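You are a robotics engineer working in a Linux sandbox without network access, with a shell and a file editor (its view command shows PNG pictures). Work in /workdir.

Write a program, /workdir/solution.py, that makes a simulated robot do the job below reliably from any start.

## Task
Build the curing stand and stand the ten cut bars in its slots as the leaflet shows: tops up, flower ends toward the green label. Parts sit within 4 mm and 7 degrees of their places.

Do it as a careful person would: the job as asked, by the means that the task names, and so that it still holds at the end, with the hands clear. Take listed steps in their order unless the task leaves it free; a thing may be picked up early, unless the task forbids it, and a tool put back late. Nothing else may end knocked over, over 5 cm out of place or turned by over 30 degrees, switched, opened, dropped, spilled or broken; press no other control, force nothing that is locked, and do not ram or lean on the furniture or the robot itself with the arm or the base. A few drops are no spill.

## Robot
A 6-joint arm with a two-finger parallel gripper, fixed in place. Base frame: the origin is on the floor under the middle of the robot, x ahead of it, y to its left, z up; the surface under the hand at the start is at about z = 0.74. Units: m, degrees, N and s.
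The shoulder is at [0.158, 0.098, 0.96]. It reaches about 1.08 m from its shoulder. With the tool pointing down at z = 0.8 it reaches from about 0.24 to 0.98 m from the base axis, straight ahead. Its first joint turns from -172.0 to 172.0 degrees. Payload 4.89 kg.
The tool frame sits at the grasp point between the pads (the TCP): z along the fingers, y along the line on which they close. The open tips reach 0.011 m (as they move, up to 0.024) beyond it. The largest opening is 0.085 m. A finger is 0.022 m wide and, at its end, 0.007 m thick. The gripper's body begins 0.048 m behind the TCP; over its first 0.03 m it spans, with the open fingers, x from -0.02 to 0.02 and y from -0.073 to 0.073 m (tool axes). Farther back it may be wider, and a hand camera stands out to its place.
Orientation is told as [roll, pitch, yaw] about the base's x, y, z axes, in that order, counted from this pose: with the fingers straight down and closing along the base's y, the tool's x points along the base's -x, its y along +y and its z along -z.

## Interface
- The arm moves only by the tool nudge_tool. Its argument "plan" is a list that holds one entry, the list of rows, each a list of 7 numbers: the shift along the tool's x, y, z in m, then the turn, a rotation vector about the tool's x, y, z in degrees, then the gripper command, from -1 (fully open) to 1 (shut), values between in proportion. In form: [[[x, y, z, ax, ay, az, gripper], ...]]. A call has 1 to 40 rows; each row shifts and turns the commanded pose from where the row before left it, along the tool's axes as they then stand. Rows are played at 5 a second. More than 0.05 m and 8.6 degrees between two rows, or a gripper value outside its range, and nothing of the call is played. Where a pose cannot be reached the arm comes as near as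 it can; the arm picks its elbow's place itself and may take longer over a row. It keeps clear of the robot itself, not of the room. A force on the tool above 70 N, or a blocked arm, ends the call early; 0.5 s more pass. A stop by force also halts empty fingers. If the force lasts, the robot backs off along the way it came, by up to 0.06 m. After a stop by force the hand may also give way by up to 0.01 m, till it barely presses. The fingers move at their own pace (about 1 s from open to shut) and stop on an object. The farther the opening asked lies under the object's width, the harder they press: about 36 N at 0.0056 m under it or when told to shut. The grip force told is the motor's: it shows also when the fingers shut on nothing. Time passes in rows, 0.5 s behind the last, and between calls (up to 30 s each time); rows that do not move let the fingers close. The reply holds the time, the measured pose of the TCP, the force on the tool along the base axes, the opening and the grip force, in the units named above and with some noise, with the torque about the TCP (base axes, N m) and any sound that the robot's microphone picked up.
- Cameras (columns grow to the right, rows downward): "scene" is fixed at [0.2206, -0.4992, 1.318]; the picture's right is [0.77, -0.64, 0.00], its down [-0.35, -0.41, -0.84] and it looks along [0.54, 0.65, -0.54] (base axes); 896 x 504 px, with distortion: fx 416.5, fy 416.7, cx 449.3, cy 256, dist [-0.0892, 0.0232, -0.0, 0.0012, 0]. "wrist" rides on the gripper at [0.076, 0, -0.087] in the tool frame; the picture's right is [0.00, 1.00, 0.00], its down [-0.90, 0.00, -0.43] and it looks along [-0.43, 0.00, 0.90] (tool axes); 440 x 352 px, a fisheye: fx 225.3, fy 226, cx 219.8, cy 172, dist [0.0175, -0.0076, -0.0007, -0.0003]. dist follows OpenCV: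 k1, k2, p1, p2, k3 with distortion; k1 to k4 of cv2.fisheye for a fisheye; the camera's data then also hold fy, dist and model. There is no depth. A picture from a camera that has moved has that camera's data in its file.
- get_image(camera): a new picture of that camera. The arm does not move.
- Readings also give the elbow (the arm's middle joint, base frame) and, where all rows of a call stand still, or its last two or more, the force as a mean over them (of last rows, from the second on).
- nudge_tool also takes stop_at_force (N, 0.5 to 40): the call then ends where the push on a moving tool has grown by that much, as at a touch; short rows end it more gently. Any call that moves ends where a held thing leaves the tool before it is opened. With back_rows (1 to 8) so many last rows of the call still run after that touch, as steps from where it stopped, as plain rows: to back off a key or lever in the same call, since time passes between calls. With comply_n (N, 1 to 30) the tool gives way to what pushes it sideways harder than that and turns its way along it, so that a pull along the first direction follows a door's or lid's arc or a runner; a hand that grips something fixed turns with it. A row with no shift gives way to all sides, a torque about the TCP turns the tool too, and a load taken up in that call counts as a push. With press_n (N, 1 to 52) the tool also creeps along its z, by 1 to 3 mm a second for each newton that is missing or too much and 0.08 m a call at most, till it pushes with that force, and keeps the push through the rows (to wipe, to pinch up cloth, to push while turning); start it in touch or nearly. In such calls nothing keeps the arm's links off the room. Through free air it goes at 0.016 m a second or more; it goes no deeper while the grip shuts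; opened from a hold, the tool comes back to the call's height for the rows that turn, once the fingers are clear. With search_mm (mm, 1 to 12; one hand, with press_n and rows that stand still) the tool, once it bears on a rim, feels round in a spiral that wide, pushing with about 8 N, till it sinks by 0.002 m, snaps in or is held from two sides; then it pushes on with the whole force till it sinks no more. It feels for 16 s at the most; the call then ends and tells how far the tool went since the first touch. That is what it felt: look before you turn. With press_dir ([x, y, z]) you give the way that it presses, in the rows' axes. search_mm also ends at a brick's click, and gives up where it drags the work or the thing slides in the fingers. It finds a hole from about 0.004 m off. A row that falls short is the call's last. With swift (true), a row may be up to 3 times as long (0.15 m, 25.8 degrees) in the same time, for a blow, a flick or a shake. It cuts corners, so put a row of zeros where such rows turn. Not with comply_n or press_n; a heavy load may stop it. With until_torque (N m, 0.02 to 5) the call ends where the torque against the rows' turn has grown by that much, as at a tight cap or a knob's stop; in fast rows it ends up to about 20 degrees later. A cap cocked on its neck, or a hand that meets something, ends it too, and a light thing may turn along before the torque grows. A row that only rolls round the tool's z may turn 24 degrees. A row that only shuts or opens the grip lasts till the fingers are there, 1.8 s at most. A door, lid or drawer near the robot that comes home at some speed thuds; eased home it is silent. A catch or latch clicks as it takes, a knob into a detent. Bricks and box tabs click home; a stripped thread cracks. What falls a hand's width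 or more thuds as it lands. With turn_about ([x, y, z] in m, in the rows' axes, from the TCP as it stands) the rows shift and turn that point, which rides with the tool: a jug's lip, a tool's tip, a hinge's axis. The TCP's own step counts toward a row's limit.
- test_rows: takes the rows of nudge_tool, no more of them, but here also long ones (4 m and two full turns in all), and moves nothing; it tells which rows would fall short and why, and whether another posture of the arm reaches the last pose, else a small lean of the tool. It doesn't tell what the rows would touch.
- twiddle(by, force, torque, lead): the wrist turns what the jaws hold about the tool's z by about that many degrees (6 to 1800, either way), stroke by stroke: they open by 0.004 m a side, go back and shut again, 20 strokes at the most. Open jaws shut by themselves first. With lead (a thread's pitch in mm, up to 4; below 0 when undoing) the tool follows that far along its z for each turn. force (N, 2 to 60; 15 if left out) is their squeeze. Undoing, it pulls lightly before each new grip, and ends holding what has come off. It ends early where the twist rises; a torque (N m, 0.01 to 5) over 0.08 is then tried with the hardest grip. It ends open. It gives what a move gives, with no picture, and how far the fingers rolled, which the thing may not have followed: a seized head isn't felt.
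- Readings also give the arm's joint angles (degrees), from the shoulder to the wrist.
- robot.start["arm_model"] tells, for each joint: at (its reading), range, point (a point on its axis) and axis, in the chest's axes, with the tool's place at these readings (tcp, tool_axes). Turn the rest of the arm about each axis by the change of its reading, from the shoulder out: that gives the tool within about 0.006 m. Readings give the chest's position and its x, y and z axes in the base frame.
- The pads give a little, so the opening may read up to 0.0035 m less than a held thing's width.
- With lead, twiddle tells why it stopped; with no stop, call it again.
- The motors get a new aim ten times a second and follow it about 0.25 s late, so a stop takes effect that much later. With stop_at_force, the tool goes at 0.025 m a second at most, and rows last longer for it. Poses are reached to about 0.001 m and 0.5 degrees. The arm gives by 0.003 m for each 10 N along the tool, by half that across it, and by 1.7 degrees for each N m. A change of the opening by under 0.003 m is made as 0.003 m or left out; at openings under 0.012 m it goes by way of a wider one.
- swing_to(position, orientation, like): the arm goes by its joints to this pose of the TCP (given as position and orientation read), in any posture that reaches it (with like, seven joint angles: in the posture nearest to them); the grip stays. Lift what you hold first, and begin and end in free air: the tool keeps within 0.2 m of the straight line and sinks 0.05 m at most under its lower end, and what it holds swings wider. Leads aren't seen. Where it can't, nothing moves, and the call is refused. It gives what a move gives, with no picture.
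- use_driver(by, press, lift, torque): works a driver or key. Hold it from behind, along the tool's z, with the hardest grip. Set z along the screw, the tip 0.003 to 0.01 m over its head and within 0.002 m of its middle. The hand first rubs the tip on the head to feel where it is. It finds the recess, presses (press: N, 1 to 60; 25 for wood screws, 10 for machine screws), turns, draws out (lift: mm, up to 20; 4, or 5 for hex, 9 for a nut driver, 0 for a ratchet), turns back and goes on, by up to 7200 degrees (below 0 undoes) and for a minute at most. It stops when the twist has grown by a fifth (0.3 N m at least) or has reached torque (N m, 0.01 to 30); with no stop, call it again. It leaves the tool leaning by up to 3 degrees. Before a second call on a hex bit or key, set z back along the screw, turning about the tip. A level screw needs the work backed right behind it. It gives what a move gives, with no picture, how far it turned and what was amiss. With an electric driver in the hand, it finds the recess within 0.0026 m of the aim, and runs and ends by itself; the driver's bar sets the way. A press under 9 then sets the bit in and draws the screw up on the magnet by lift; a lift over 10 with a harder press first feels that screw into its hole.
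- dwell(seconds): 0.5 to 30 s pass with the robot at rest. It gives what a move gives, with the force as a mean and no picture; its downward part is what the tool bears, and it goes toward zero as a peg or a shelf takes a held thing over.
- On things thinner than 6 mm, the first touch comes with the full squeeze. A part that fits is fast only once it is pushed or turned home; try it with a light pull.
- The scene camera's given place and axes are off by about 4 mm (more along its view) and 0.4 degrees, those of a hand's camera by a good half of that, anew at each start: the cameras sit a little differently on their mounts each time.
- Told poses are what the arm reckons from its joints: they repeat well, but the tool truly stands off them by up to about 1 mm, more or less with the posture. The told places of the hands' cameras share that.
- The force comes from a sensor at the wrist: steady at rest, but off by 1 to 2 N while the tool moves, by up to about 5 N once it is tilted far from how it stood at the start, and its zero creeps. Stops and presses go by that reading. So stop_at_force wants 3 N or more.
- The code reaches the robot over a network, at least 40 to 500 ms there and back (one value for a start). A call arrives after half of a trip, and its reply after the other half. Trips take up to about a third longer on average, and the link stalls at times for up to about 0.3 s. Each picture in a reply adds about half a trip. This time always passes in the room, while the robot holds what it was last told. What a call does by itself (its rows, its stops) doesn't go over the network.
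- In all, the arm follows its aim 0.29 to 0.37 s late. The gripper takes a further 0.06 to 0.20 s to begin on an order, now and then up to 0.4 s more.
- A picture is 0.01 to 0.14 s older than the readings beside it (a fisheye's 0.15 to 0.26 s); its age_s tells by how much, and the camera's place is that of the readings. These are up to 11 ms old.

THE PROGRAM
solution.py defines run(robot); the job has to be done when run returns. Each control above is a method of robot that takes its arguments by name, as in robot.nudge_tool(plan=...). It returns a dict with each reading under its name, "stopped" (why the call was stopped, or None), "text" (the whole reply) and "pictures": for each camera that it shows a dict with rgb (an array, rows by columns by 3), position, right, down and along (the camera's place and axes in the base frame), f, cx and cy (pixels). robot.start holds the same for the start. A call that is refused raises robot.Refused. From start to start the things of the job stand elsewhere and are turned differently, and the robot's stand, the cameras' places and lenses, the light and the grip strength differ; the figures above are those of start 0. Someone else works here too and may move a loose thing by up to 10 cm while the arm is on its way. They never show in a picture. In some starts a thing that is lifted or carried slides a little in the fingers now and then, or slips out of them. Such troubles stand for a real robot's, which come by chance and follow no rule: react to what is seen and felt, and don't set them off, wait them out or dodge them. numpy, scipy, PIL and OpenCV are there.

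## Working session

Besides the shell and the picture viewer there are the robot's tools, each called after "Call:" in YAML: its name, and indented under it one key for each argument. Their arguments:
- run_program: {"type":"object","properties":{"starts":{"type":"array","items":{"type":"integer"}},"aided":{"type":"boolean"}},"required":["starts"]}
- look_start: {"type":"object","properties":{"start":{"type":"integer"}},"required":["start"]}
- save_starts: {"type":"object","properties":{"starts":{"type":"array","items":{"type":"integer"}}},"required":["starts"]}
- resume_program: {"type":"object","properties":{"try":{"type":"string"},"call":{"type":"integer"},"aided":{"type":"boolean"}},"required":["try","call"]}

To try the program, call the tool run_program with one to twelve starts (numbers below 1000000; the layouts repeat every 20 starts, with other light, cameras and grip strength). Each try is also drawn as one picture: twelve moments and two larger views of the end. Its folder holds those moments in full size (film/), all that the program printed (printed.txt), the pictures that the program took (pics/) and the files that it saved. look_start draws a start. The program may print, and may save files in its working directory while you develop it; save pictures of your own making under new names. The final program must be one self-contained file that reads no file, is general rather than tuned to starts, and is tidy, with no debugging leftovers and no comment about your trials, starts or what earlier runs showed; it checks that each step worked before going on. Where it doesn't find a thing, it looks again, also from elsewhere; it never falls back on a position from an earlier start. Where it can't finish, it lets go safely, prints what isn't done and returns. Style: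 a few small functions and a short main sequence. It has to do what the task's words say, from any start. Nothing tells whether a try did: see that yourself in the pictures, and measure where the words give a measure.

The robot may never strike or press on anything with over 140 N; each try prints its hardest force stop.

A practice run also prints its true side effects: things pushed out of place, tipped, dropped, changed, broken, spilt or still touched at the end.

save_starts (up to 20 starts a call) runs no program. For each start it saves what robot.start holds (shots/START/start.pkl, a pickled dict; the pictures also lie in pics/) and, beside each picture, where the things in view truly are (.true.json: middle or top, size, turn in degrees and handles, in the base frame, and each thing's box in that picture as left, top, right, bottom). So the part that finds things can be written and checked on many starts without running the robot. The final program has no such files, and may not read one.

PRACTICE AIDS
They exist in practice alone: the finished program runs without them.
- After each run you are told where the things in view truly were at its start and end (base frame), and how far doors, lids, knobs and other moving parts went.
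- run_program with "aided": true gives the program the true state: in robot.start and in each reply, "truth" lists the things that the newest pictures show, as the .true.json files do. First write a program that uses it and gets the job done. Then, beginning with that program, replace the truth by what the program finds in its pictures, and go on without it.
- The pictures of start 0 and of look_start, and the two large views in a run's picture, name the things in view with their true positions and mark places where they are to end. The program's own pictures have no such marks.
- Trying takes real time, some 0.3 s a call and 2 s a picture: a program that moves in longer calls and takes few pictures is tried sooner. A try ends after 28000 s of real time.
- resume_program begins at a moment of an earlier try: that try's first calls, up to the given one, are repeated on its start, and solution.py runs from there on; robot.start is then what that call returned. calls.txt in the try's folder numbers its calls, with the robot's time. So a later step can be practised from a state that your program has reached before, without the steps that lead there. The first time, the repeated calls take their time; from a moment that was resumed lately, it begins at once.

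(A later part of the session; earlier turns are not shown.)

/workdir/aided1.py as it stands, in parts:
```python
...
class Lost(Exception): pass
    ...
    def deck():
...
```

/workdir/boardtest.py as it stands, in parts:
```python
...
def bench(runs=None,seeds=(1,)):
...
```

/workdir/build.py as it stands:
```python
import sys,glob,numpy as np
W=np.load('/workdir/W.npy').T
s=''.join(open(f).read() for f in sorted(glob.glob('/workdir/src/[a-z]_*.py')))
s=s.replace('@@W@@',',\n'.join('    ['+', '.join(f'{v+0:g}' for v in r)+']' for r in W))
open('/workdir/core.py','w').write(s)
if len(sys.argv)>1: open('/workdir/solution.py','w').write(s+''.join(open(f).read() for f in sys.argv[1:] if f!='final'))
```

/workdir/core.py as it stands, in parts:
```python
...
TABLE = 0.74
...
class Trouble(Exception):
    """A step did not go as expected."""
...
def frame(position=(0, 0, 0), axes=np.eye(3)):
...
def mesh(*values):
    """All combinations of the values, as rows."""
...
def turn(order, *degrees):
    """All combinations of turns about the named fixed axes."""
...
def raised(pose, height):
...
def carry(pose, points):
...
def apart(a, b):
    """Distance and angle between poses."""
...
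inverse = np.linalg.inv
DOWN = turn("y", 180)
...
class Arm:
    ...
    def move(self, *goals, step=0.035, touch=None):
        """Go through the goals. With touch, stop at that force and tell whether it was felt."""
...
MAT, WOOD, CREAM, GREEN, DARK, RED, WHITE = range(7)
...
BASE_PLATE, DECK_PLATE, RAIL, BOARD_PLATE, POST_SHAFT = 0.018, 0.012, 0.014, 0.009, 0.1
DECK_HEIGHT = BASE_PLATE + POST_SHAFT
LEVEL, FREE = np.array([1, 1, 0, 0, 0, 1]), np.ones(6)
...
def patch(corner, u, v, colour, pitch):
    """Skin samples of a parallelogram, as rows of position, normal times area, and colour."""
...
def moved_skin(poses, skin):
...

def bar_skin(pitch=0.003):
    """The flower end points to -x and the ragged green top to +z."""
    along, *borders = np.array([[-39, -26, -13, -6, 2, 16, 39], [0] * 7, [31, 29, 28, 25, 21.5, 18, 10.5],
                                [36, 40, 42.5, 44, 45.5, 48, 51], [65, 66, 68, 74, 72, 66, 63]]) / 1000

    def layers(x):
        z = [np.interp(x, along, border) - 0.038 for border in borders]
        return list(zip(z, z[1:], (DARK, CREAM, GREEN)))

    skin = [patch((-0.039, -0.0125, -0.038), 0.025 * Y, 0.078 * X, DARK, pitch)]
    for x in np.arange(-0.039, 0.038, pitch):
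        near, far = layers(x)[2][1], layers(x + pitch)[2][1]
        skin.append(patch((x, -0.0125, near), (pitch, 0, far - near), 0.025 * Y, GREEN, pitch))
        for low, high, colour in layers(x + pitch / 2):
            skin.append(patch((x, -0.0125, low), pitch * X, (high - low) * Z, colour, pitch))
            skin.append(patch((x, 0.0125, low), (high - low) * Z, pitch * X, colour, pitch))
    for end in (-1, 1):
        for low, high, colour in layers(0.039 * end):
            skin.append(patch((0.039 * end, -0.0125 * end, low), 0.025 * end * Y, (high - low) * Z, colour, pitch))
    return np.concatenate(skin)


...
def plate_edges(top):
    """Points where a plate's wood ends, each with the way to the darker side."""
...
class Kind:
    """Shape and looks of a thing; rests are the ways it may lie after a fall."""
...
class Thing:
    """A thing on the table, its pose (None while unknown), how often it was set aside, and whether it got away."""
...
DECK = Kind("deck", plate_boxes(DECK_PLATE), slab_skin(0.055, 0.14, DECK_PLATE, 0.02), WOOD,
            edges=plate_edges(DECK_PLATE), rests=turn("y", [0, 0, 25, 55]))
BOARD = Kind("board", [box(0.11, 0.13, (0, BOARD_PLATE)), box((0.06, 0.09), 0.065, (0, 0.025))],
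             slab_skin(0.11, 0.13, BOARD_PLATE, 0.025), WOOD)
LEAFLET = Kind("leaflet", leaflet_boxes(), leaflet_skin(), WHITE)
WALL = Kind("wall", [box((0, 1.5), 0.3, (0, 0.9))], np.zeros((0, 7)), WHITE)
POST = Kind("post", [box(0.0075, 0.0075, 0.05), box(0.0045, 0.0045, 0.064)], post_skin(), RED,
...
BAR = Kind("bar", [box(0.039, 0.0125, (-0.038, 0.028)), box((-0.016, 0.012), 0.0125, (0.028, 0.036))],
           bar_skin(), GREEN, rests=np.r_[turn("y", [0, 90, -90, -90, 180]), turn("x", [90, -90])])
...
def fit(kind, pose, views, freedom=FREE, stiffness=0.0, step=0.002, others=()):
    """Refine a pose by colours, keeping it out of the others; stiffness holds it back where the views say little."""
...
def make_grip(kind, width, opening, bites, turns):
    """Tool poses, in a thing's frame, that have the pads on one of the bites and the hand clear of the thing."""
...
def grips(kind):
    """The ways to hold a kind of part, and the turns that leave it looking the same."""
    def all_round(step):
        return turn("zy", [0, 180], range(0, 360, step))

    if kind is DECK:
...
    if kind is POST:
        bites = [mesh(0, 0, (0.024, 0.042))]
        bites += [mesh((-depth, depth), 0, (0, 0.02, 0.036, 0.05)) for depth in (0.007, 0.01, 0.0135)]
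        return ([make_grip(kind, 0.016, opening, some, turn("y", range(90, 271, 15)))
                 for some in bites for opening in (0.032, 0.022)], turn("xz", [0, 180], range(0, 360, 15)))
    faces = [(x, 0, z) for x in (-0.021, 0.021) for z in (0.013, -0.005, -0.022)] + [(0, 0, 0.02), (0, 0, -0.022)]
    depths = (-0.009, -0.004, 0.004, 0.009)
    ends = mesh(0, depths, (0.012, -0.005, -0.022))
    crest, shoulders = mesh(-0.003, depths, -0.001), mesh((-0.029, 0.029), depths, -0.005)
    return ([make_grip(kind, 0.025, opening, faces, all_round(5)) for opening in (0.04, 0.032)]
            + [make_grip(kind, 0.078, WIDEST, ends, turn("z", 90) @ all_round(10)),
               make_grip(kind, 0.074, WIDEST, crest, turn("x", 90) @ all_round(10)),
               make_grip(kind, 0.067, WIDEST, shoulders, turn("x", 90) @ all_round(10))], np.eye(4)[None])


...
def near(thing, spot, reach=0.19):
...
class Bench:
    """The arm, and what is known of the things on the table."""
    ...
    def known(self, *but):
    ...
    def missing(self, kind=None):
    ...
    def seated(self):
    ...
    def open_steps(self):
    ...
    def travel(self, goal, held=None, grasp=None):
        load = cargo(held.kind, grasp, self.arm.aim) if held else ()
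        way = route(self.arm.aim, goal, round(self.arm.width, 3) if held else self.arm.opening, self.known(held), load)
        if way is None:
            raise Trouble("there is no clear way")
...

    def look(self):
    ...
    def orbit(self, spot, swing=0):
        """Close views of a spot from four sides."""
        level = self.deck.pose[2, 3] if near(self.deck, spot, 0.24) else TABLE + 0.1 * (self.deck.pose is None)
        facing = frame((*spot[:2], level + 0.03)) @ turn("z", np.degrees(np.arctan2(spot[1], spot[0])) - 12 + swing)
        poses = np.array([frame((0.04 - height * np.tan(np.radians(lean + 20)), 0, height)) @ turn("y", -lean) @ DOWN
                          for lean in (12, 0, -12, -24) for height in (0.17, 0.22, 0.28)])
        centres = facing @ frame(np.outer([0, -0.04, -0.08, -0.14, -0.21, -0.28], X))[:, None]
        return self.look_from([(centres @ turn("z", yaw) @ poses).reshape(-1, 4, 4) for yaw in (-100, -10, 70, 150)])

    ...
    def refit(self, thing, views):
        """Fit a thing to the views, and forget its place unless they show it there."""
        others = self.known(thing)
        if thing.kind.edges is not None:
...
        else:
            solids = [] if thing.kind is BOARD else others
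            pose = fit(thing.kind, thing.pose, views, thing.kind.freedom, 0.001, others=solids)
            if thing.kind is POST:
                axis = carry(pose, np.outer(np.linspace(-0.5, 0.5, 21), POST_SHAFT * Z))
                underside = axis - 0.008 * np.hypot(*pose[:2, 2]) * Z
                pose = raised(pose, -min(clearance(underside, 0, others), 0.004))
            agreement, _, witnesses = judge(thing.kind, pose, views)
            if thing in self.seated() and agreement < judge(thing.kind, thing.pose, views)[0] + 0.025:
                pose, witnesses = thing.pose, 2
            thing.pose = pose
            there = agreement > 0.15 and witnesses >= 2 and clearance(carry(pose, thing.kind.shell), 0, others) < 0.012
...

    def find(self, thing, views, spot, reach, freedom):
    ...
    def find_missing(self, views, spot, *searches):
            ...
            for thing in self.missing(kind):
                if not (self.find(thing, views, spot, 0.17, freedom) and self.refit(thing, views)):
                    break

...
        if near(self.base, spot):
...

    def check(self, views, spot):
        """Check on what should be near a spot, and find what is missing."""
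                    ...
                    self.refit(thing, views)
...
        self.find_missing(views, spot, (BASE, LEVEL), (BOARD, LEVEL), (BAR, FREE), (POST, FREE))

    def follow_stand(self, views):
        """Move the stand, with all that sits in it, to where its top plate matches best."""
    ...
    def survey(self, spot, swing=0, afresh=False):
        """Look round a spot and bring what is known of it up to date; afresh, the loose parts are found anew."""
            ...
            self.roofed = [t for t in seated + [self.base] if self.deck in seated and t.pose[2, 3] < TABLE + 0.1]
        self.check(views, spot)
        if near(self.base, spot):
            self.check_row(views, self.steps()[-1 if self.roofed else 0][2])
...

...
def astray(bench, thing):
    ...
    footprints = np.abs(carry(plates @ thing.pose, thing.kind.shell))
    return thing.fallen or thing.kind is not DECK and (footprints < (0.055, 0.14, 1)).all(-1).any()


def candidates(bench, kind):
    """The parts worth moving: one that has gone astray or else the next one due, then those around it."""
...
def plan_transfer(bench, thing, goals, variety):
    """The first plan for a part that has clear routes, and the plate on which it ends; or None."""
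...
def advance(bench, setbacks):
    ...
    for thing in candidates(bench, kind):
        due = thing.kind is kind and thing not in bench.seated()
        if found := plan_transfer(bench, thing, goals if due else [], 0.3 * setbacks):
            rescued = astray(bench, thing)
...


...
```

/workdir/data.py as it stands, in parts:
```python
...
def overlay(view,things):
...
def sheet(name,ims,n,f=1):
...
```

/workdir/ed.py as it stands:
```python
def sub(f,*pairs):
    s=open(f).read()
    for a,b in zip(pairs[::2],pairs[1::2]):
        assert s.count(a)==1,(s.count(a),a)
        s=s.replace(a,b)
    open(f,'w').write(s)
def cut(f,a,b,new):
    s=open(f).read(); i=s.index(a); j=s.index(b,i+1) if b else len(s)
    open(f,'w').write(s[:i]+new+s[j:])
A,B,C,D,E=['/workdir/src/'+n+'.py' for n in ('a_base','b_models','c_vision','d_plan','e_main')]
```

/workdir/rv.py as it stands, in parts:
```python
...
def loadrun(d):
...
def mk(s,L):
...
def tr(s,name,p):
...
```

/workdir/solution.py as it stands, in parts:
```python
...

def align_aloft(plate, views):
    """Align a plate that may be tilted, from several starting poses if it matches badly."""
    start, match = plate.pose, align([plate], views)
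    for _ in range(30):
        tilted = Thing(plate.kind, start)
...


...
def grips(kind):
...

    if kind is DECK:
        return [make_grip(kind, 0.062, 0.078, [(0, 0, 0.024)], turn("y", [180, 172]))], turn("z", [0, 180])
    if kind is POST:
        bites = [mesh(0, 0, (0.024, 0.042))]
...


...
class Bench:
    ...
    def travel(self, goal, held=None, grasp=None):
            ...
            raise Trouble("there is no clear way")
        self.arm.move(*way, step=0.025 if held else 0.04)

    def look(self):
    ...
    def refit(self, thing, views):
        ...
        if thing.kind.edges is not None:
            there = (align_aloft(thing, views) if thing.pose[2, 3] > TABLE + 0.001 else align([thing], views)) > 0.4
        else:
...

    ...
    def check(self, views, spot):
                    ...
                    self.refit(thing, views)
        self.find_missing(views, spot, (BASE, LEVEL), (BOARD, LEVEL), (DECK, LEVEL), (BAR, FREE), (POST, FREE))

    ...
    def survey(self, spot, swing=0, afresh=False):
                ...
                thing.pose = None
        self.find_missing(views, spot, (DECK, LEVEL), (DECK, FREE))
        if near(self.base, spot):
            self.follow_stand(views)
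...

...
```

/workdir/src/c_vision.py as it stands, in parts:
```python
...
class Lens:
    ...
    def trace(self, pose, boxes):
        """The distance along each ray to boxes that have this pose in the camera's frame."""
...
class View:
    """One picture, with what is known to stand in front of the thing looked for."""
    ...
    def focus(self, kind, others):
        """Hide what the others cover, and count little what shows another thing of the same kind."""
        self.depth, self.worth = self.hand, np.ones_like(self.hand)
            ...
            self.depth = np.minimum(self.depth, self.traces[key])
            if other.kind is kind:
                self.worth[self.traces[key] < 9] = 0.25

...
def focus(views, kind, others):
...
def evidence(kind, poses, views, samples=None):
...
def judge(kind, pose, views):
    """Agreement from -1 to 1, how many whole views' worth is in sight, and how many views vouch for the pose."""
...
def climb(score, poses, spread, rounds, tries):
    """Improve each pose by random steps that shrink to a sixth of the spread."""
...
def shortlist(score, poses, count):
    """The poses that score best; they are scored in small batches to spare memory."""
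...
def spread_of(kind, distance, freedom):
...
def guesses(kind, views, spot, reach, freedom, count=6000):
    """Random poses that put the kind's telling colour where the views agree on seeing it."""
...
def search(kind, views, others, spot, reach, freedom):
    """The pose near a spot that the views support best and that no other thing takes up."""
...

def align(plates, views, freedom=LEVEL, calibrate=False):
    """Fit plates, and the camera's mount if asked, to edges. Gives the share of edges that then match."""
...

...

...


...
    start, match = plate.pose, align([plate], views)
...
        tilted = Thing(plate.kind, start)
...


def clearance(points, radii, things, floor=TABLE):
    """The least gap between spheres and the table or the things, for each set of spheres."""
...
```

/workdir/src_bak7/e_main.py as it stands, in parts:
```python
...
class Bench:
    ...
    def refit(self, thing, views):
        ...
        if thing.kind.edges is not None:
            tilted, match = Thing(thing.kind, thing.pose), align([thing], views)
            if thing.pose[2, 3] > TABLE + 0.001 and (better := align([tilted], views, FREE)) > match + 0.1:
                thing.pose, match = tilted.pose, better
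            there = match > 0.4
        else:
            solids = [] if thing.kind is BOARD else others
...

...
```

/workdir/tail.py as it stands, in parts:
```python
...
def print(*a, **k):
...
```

View /workdir/v/f.png

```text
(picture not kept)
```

```bash
cd /workdir; cat > t1.py <<'E'
from ed import *
sub(E,'''    def check(self, views, spot):''','''    def find_deck(self, views, spot):
        """Look for the deck lying flat, leaning, or askew on the posts, and keep the best match if it is good."""
        self.focus(views, self.deck)
        poses = [search(DECK, views, self.known(), spot, 0.17, freedom) for freedom in (LEVEL, FREE)]
        if near(self.base, spot):
            poses += [*raised(self.base.pose, DECK_HEIGHT - 0.01) @ turn("y", [-27, 0, 27])]
        decks = [Thing(DECK, pose) for pose in poses if pose is not None]
        trials = [(0.55, None)] + [(settle(deck, views), deck.pose) for deck in decks]
        self.deck.pose = max(trials, key=lambda found: found[0])[1]

    def check(self, views, spot):''',
'(BOARD, LEVEL), (DECK, LEVEL), (BAR','(BOARD, LEVEL), (BAR',
'''                    self.refit(thing, views)
        self.find_missing(''','''                    self.refit(thing, views)
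        if self.deck.pose is None:
            self.find_deck(views, spot)
        self.find_missing(''',
'''        self.find_missing(views, spot, (DECK, LEVEL), (DECK, FREE))
''','''        if self.deck.pose is None:
            self.find_deck(views, spot)
''',
'(align_aloft(thing, views) if thing.pose[2, 3] > TABLE + 0.001 else align([thing], views)) > 0.4','settle(thing, views) > 0.4',
'''near(self.deck, spot, 0.24) else TABLE
''','''near(self.deck, spot, 0.24) else TABLE + 0.1 * (self.deck.pose is None)
''',
'''        self.arm.move(*way, step=0.025 if held else 0.04)
''','''        if self.arm.move(*way, step=0.025 if held else 0.04, touch=15 if held and self.missing() else None):
            self.arm.aim = self.arm.pose
            raise Trouble("the hand met something on its way")
''')
sub(C,'''def align_aloft(plate, views):
    """Align a plate that may be tilted, from several starting poses if it matches badly."""''','''def settle(plate, views):
    """Align a plate; one that is off the table may be tilted, and is tried from several starting poses."""''',
'for _ in range(30):','for _ in range(30 if start[2, 3] > TABLE + 0.001 else 0):')
sub(D,'''        return [make_grip(kind, 0.062, 0.078, [(0, 0, 0.024)], turn("y", [180, 172]))], turn("z", [0, 180])
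''','''        return ([make_grip(kind, 0.062, 0.078, [(0, 0, height)], turn("y", leans))
                 for height, leans in ((0.024, [180, 172]), (0.028, [164, 154, 144, 196, 206]))], turn("z", [0, 180]))
''')
E
python3 t1.py; python3 build.py; cat > t2.py <<'E'
from rv import *
import re,time
from multiprocessing import Pool
def one(a):
    s,o=a; d='/workdir/runs/'+s; S,L=loadrun(d); m=re.search(r'\[(\d+) \d+\] PRINT Looking again: test drop',open(d+'/log.txt').read()); n=int(m[1]) if m else 0
    ks=[k for k in sorted(S) if k>n]; V=[mk(S[k],L)[0] for k in ks[o:o+4]]
    class R: start=dict(position=[.6,0,1.05],orientation=[0,0,0],grip_width=.085,pictures=dict(wrist=S[ks[0]]['pic']))
    b=Bench(R); b.lens=L; b.orbit=lambda *a:V; b.spots=mesh(np.arange(.45,.8,.02),np.arange(-.5,.5,.02),TABLE)
    for t,p in zip(b.things,S[ks[0]]['poses']): t.pose=p
    b.deck.pose=None; b.deck.fallen=True; t0=time.time(); b.survey(b.base.pose[:3,3]); dt=time.time()-t0
    dk=tr(S[ks[o]],'deck',Z); out='%s/%d true tilt %s %.0fs '%(s[4:],o,dk['tilt'],dt)
    if b.deck.pose is None: return out+'none'
    b.focus(V,b.deck); out+='err %s tilt %.0f m %.2f seated %d missing %d '%(np.int32((carry(b.deck.pose,.013*Z)[0]-dk['centre'])*1e3),np.degrees(np.arccos(b.deck.pose[2,2])),align([Thing(DECK,b.deck.pose)],V),len(b.seated()),len(b.missing()))
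    try: name,kind,goals=b.open_steps()[0]
    except Trouble as e: return out+str(e)
    for t in candidates(b,kind):
        f=plan_transfer(b,t,goals if t.kind is kind and t not in b.seated() else [],.3); out+=t.kind.name+(':no ' if not f else ':goal' if f[1] else ':rest')
        if f: break
    return out
print('\n'.join(Pool(2).map(one,[(s,o) for s in ['039_start%d'%s for s in (1,3,5,9,12,14)]+['037_start1039'] for o in (0,4)],1)))
E
./py t2.py
```

```text
start1/0 true tilt 180 23s err [ 0  0 14] tilt 0 m 0.87 seated 9 missing 0 deck:goal
start1/4 true tilt 180 24s err [ 0  0 14] tilt 0 m 0.86 seated 9 missing 0 deck:goal
start3/0 true tilt 27 50s none
start3/4 true tilt 27 38s err [-1  0 -2] tilt 20 m 0.62 seated 8 missing 0 deck:rest
start5/0 true tilt 0 48s none
start5/4 true tilt 0 25s err [ 0 -1  0] tilt 1 m 0.83 seated 9 missing 0 deck:goal
start9/0 true tilt 27 90s err [-63   9 -49] tilt 86 m 0.56 seated 0 missing 8 deck:rest
start9/4 true tilt 27 39s err [-3  0 -1] tilt 20 m 0.58 seated 9 missing 0 deck:goal
start12/0 true tilt 31 76s none
start12/4 true tilt 31 75s none
start14/0 true tilt 27 35s err [-4 -1  0] tilt 21 m 0.64 seated 6 missing 0 deck:no post:no bar:no bar:no bar:no post:no post:rest
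start14/4 true tilt 27 35s err [-6 -1 -3] tilt 25 m 0.59 seated 8 missing 0 deck:rest
start1039/0 true tilt 6 16s err [0 0 0] tilt 6 m 0.88 seated 0 missing 1 post:rest
start1039/4 true tilt 6 40s none
```

```bash
cd /workdir && cp t2.py decktest.py && cat > t2.py <<'E'
from rv import *
import re,time,core
from multiprocessing import Pool
def foc(self, kind, others):
    self.depth, self.worth = self.hand, np.ones_like(self.hand)
    for other in others:
        tr_=self.lens.trace(inverse(self.camera) @ other.pose, other.kind.boxes); self.depth = np.minimum(self.depth, tr_)
        if other.kind.colour==kind.colour: self.worth[tr_ < 9] = 0.25
View.focus=foc
def block(x,y,lo,hi):
    half=np.r_[patch((x,-y,lo),2*y*Y,(hi-lo)*Z,WOOD,.006),patch((x,y,lo),-2*x*X,(hi-lo)*Z,WOOD,.006)]
    return moved_skin(turn('z',[0,180]),half)
skin=np.r_[block(.055,.14,0,.012),patch((-.055,-.14,.012),.11*X,.28*Y,WOOD,.006),patch((-.055,-.14,0),.28*Y,.11*X,WOOD,.006)]
H=Kind('deck',DECK.boxes,skin,WOOD,rests=DECK.rests)
def one(a):
    s,o=a; d='/workdir/runs/'+s; S,L=loadrun(d); m=re.search(r'\[(\d+) \d+\] PRINT Looking again: test drop',open(d+'/log.txt').read()); n=int(m[1]) if m else 0
    ks=[k for k in sorted(S) if k>n]; V=[mk(S[k],L)[0] for k in ks[o:o+4]]; T=mk(S[ks[0]],L)[1]; O=[t for t in T if t.pose is not None and t.kind is not DECK]; focus(V,H,O)
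    dk=tr(S[ks[o]],'deck',Z); out='%s/%d t%s'%(s[9:],o,dk['tilt'])
    f=lambda p:' %s t%.0f a%.2f'%(np.int32((carry(p,.013*Z)[0]-dk['centre'])*1e3).tolist(),np.degrees(np.arccos(p[2,2])),judge(H,p,V)[0])
    for i in range(2):
        t0=time.time(); p=search(H,V,O,T[0].pose[:3,3],.17,FREE); p=fit(H,p,V,step=.01); p=fit(H,p,V,step=.004); out+=' |'+f(p); t=Thing(DECK,p); m=align([t],V,FREE); out+=' >'+f(t.pose)+' m%.2f'%m
    if (s,o)==('039_start12',0): data.sheet('rv',[data.overlay(v,[Thing(DECK,p)]) for v in V],2,.5)
    return out
print('\n'.join(Pool(2).map(one,[(s,o) for s in ['039_start%d'%s for s in (3,5,9,12,14)]+['037_start1039'] for o in (0,4)],1)))
E
./py t2.py
```

```text
3/0 t27 | [1, 2, 5] t22 a0.83 > [1, 0, 0] t26 a0.85 m0.53 | [1, 2, 4] t21 a0.83 > [1, 0, 0] t26 a0.85 m0.56
3/4 t27 | [-24, 1, 14] t87 a0.71 > [-24, -2, 14] t87 a0.66 m0.30 | [-19, 2, 16] t88 a0.68 > [-17, 0, 16] t88 a0.65 m0.21
5/0 t0 | [-2, 0, -15] t96 a0.77 > [-1, -2, -17] t96 a0.77 m0.20 | [12, 1, -12] t82 a0.77 > [8, 0, -11] t83 a0.73 m0.30
5/4 t0 | [-7, -2, -29] t50 a0.89 > [-11, 0, -28] t48 a0.82 m0.50 | [-4, -2, -27] t45 a0.90 > [-10, 0, -28] t47 a0.82 m0.49
9/0 t27 | [0, -2, 3] t22 a0.86 > [0, 0, 0] t27 a0.87 m0.47 | [0, 0, 3] t22 a0.85 > [0, 0, 0] t27 a0.87 m0.47
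9/4 t27 | [-21, -1, 7] t87 a0.75 > [-22, 0, 7] t87 a0.74 m0.18 | [-20, -1, 6] t89 a0.76 > [-20, 0, 7] t89 a0.75 m0.17
12/0 t31 | [1, 3, 5] t25 a0.78 > [-1, 1, 0] t30 a0.79 m0.39 | [2, 2, 6] t26 a0.78 > [-1, 1, 0] t30 a0.79 m0.39
12/4 t31 | [1, 0, 5] t25 a0.79 > [0, 1, 1] t29 a0.80 m0.52 | [1, 1, 5] t25 a0.79 > [0, 1, 1] t28 a0.80 m0.51
14/0 t27 | [1, -1, 5] t20 a0.80 > [0, 0, 2] t23 a0.81 m0.50 | [5, -1, -1] t68 a0.74 > [4, 0, 1] t63 a0.71 m0.42
14/4 t27 | [1, 0, 5] t20 a0.80 > [0, 0, 1] t26 a0.82 m0.51 | [9, 0, 0] t68 a0.74 > [9, 0, 2] t56 a0.75 m0.48
1039/0 t6 | [0, -1, 0] t7 a0.66 > [0, 0, 0] t6 a0.65 m0.87 | [0, 0, 0] t7 a0.67 > [0, 0, 0] t6 a0.65 m0.87
1039/4 t6 | [4, -2, 3] t6 a0.60 > [4, 0, 1] t7 a0.60 m0.39 | [4, 0, 3] t7 a0.59 > [4, 0, 2] t7 a0.59 m0.39
```

View /workdir/v/rv.png

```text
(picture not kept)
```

```bash
cd /workdir && cat > t1.py <<'E'
from ed import *
cut(C,'def settle(','def clearance(','')
sub(C,'def align(','''def search_deck(views, spot):
    """The pose near a spot, at any tilt, at which the deck covers the most wood; None if that is too little."""
    def score(poses):
        return evidence(DECK_BODY, poses, views, 400)[0].sum(0)

    poses = guesses(DECK_BODY, views, spot, 0.17, FREE)
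    if not len(poses):
        return None
    for keep, step in ((60, 0.02), (10, 0.01), (3, 0.004)):
        poses = climb(score, shortlist(score, poses, keep), spread_of(DECK, step, FREE), 12, 20)
    pose = fit(DECK_BODY, shortlist(score, poses, 1)[0], views, step=0.004)
    deck = Thing(DECK, pose if pose[2, 2] > 0 else pose @ frame(DECK_PLATE * Z) @ DOWN)
    match = align([deck], views, FREE)
    agreement, shown, _ = judge(DECK_BODY, deck.pose, views)
    return deck.pose if match > 0.3 and agreement > 0.5 and shown > 1.2 else None


def align(''',
'another thing of the same kind."""','another thing of the same colour."""',
'if other.kind is kind:','if kind and other.kind.colour == kind.colour:')
sub(B,'def bar_skin(','''def block_skin(x, y, z):
    """Wood on all sides."""
    sides = np.r_[patch((x, -y, 0), 2 * y * Y, z * Z, WOOD, 0.006), patch((x, y, 0), -2 * x * X, z * Z, WOOD, 0.006)]
    top = patch((-x, -y, z), 2 * x * X, 2 * y * Y, WOOD, 0.006)
    return np.r_[moved_skin(turn("z", [0, 180]), sides), moved_skin([np.eye(4), raised(DOWN, z)], top)]


def bar_skin(''',
'''edges=plate_edges(DECK_PLATE), rests=turn("y", [0, 0, 25, 55]))
''','''edges=plate_edges(DECK_PLATE))
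DECK_BODY = Kind("deck", DECK.boxes, block_skin(0.055, 0.14, DECK_PLATE), WOOD, rests=turn("y", [0, 25, 25, 55]))
''','np.zeros((0, 7)), WHITE)','np.zeros((0, 7)), MAT)')
cut(E,'    def find_deck(','    def check(','''    def find_deck(self, views, spot):
        """Look for the deck lying level, and else for it leaning or askew."""
        if not (self.find(self.deck, views, spot, 0.17, LEVEL) and align([self.deck], views) > 0.65):
            self.deck.pose = search_deck(views, spot)
        return self.deck.pose is not None

''')
sub(E,'''            there = settle(thing, views) > 0.4
''','''            tilted, match = Thing(thing.kind, thing.pose), align([thing], views)
            if thing.pose[2, 3] > TABLE + 0.001 and (better := align([tilted], views, FREE)) > match + 0.1:
                thing.pose, match = tilted.pose, better
            there = match > 0.4 or thing is self.deck and self.find_deck(views, thing.pose[:3, 3])
''','''                    self.refit(thing, views)
        if self.deck.pose is None:
            self.find_deck(views, spot)
''','''                    self.refit(thing, views)
''','''        due = thing.kind is kind and thing not in bench.seated()
''','''        due = thing.kind is kind and thing not in bench.seated() and not (kind is DECK and bench.roofed)
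''','''    return thing.fallen or thing.kind is not DECK and (footprints < (0.055, 0.14, 1)).all(-1).any()''',
'''    return thing.fallen or bool(bench.roofed if thing.kind is DECK else (footprints < (0.055, 0.14, 1)).all(-1).any())''',
'''        due = thing.kind is kind and thing not in bench.seated() and not (kind is DECK and bench.roofed)
''','''        due = thing.kind is kind and thing not in bench.seated() and not (kind is DECK and bench.roofed)
''')
cut(E,'''        if self.deck.pose is None:
            self.find_deck(views, spot)
''','''        self.check(views, spot)
        if near''','''        if self.deck.pose is None and not self.find_deck(views, spot):
            return
        covered = self.base.pose is not None and apart(self.deck.pose, raised(self.base.pose, 0.14))[0] < 0.09
        if near(self.base, spot) and (self.deck in self.seated() or not covered):
            self.follow_stand(views)
        self.roofed = [t for t in self.seated() + [self.base] if covered and t.pose[2, 3] < TABLE + 0.1]
''')
E
python3 t1.py; python3 build.py final; ./py lint.py; sed -i 's/and t not in b.seated() else \[\],.3)/and t not in b.seated() and not (kind is DECK and b.roofed) else [],.3)/; s/tilt %.0f m %.2f seated/tilt %.0f m %.2f j %s seated/; s/V),len(b.seated())/V),np.round(judge(DECK_BODY,b.deck.pose,V)[:2],2),len(b.seated())/' decktest.py; ./py decktest.py
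```

```text
unused TCP
unused INTER_CUBIC
[]
start1/0 true tilt 180 10s err [ 0  0 14] tilt 0 m 0.87 j [0.94 3.87] seated 9 missing 0 deck:goal
start1/4 true tilt 180 10s err [ 0  0 14] tilt 0 m 0.86 j [0.93 3.51] seated 9 missing 0 deck:goal
start3/0 true tilt 27 4s err [1 0 0] tilt 26 m 0.54 j [0.85 2.3 ] seated 9 missing 0 deck:rest
start3/4 true tilt 27 4s err [-1  0 -2] tilt 20 m 0.60 j [0.85 2.07] seated 9 missing 0 deck:rest
start5/0 true tilt 0 4s err [0 0 0] tilt 0 m 0.74 j [0.84 2.57] seated 9 missing 0 deck:rest
start5/4 true tilt 0 4s err [ 0 -1  0] tilt 1 m 0.83 j [0.91 2.52] seated 9 missing 0 deck:rest
start9/0 true tilt 27 4s err [0 0 0] tilt 26 m 0.48 j [0.87 2.33] seated 9 missing 0 deck:rest
start9/4 true tilt 27 4s err [-3  0 -1] tilt 20 m 0.59 j [0.84 2.14] seated 9 missing 0 deck:rest
start12/0 true tilt 31 5s err [-1  1  0] tilt 30 m 0.40 j [0.79 2.36] seated 9 missing 0 deck:rest
start12/4 true tilt 31 4s err [0 1 3] tilt 25 m 0.50 j [0.79 2.26] seated 9 missing 0 deck:rest
start14/0 true tilt 27 5s err [0 0 2] tilt 23 m 0.50 j [0.81 2.37] seated 9 missing 0 deck:rest
start14/4 true tilt 27 5s err [-4  0  3] tilt 25 m 0.54 j [0.75 2.25] seated 9 missing 0 deck:rest
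start1039/0 true tilt 6 4s none
start1039/4 true tilt 6 16s none
```

```bash
cd /workdir && ls && wc -l src/*.py solution.py && cat src/a_base.py
```

```text
W.npy
acc.py
aided1.py
aimtest.py
boardtest.py
build.py
cal.pkl
cal_proto.py
chaos.py
chaos2.py
chaos3.py
chaos4.py
ci.py
core.py
data.py
dbg.py
decktest.py
droptest.py
ed.py
final_v1.py
final_v2.py
final_v3.py
final_v4.py
fl.py
kin.py
leaf.json
leaftest.py
lean.py
lib.py
lint.py
mklab.py
mkres2.py
mkresume.py
movetest.py
odd.sh
pics
plantest.py
pv.py
py
replay.py
runs
rv.py
seat.py
seq.sh
shots
sm.py
solution.py
src
src_bak5
src_bak6
src_bak7
start0
t1.py
t2.py
t3.py
tail.py
train.py
trk.py
v
   174 src/a_base.py
   176 src/b_models.py
   349 src/c_vision.py
    28 src/collect1.py
   134 src/d_plan.py
   517 src/e_main.py
  1356 solution.py
  2734 total
"""Build the curing stand and stand the ten soap bars in it.

The wrist camera fits shape and colour models of the parts; a planner picks
grasps and routes that clear them; every step is checked by sight and feel.
Poses are 4 x 4 matrices in the base frame, in metres and degrees.
"""
import collections
import contextlib
import functools
import itertools

import cv2
import numpy as np
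from scipy.optimize import least_squares
from scipy.spatial.transform import Rotation
from scipy.special import softmax

TABLE = 0.74
WIDEST, NEARLY_SHUT = 0.085, 0.002
SHOULDER = np.array([0.06, 0.0, 0.96])
UPPER_ARM, FOREARM, WRIST_SIDE, WRIST_LINK, HAND_LENGTH = 0.425, 0.392, 0.134, 0.1, 0.242
X, Y, Z = np.eye(3)
RANDOM = np.random.default_rng(0)


class Trouble(Exception):
    """A step did not go as expected."""


# ---------------------------------------------------------------- geometry

def frame(position=(0, 0, 0), axes=np.eye(3)):
    position, axes = np.asarray(position), np.asarray(axes)
    pose = np.zeros(np.broadcast_shapes(position.shape[:-1], axes.shape[:-2]) + (4, 4))
    pose[..., :3, :3], pose[..., :3, 3], pose[..., 3, 3] = axes, position, 1
    return pose


def mesh(*values):
    """All combinations of the values, as rows."""
    return np.stack(np.meshgrid(*values, indexing="ij"), -1).reshape(-1, len(values))


def turn(order, *degrees):
    """All combinations of turns about the named fixed axes."""
    return frame(axes=Rotation.from_euler(order, mesh(*degrees), degrees=True).as_matrix()).squeeze()


def twist(step):
    """The pose for a shift and a rotation vector in radians."""
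    axes = Rotation.from_rotvec(step[..., 3:].reshape(-1, 3)).as_matrix()
    return frame(step[..., :3], axes.reshape(step.shape[:-1] + (3, 3)))


def raised(pose, height):
    return frame((0, 0, height)) @ pose


def carry(pose, points):
    return points @ pose[..., :3, :3].swapaxes(-1, -2) + pose[..., None, :3, 3]


def unit(vectors):
    return vectors / np.linalg.norm(vectors, axis=-1, keepdims=True)


def apart(a, b):
    """Distance and angle between poses."""
    cosine = ((a[..., :3, :3] * b[..., :3, :3]).sum((-1, -2)) - 1) / 2
    return np.linalg.norm(a[..., :3, 3] - b[..., :3, 3], axis=-1), np.degrees(np.arccos(np.clip(cosine, -1, 1)))


inverse = np.linalg.inv
DOWN = turn("y", 180)


# ---------------------------------------------------------------- the arm

def wrist_axes(position, along):
    """The axes of the first two wrist joints for a tool position and direction."""
    x, y, _ = np.moveaxis(position - HAND_LENGTH * along - SHOULDER, -1, 0)
    swing = np.arctan2(y, x) - np.arcsin(np.minimum(WRIST_SIDE / np.hypot(x, y), 1))
    side = np.stack([-np.sin(swing), np.cos(swing), 0 * swing], -1)
    return side, unit(np.cross(along, side))


def last_joint(pose):
    out = wrist_axes(pose[..., :3, 3], pose[..., :3, 2])[1]
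    return np.arctan2((out * pose[..., :3, 1]).sum(-1), -(out * pose[..., :3, 0]).sum(-1))


def posture(poses, spare=0.0):
    """Whether the arm reaches each pose with some length to spare, and points along its wrist and forearm."""
    position, along = poses[..., :3, 3], poses[..., :3, 2]
    side, out = wrist_axes(position, along)
    wrist = position - HAND_LENGTH * along
    bend = wrist - WRIST_LINK * out
    end = bend - WRIST_SIDE * side
    ahead, span = np.cross(side, Z), np.linalg.norm(end - SHOULDER, axis=-1)
    opposite = np.arccos(np.clip((UPPER_ARM ** 2 + span ** 2 - FOREARM ** 2) / (2 * UPPER_ARM * span), -1, 1))
    rise = np.arctan2(end[..., 2] - SHOULDER[2], ((end - SHOULDER) * ahead).sum(-1)) + opposite
    forearm = unit(end - SHOULDER - UPPER_ARM * (np.cos(rise)[..., None] * ahead + np.sin(rise)[..., None] * Z))
    reached = (0.22 < span) & (span < UPPER_ARM + FOREARM - 0.004 - spare) & (position[..., 0] > 0.3)
    reached &= (along[..., 2] < -0.2) & (np.abs((along * side).sum(-1)) < 0.87)
    reached &= np.abs(last_joint(poses)) < np.radians(171 - 500 * spare)
    return reached, np.stack([wrist, bend, (bend + end) / 2, end, end - 0.08 * forearm, end - 0.16 * forearm], -2)


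def between(a, b, step):
    """Poses on the straight way from a to b, with the last joint inside its range."""
    for count in itertools.count(int(apart(a, b)[0] / step) + 2):
        position = np.linspace(a[:3, 3], b[:3, 3], count)
        along = unit(np.linspace(a[:3, 2], b[:3, 2], count))
        roll = np.linspace(last_joint(a), last_joint(b), count)[:, None]
        out = wrist_axes(position, along)[1]
        x = -out * np.cos(roll) - np.cross(along, out) * np.sin(roll)
        way = frame(position, np.stack([x, np.cross(along, x), along], -1))
        if apart(way[:-1], way[1:])[1].max() < 8.4:
            return way[1:]


class Arm:
    """The robot's arm, with the pose that it was told (aim) and the pose that it reads (pose)."""

    def __init__(self, robot):
        self.robot, self.opening = robot, WIDEST
        self.note(robot.start)
        self.aim = self.pose

    def note(self, reply):
        self.pose = frame(reply["position"]) @ turn("xyz", *reply["orientation"]) @ DOWN
        self.width = reply["grip_width"]

    def play(self, rows, **options):
        grip = 1 - 2 * self.opening / WIDEST
        try:
            reply = self.robot.nudge_tool(plan=[[[*map(float, row), grip] for row in rows]], **options)
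        except self.robot.Refused as refusal:
            raise Trouble(f"the move was refused: {refusal}") from refusal
        self.note(reply)
        return reply["stopped"]

    def holding(self):
        return self.opening == 0 and self.width > 0.006

    def grip(self, opening):
        if opening != self.opening:
            self.opening = float(opening)
            self.play(np.zeros((1, 6)))

    def move(self, *goals, step=0.035, touch=None):
        """Go through the goals. With touch, stop at that force and tell whether it was felt."""
        way = [self.aim]
        for goal in goals:
            if len(goals) == 1 or not np.allclose(goal, way[-1], atol=1e-4):
                way += [*between(way[-1], goal, step)] + [goal] * (not touch)
        way = np.array(way + way[-1:] * (not touch))
        steps = inverse(way[:-1]) @ way[1:]
        rows = np.c_[steps[:, :3, 3], Rotation.from_matrix(steps[:, :3, :3]).as_rotvec(degrees=True)]
        for first in range(0, len(rows), 40):
            stopped = self.play(rows[first:first + 40], **({"stop_at_force": touch} if touch else {}))
            if stopped:
                break
        distance, angle = apart(self.pose, way[-1])
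        self.aim = between(self.pose, way[-1], 1)[0] if distance < 0.0012 and angle < 0.6 else self.pose
        if stopped and "as was asked" in stopped:
            self.aim = frame(self.pose[:3, 3], way[-1, :3, :3])
            return True
        if stopped or distance > 0.01:
            self.aim = self.pose
            raise Trouble(stopped or "the arm fell short of its goal")
        if self.opening == 0 and not self.holding():
            raise Trouble("the hand is empty")
        return False
```

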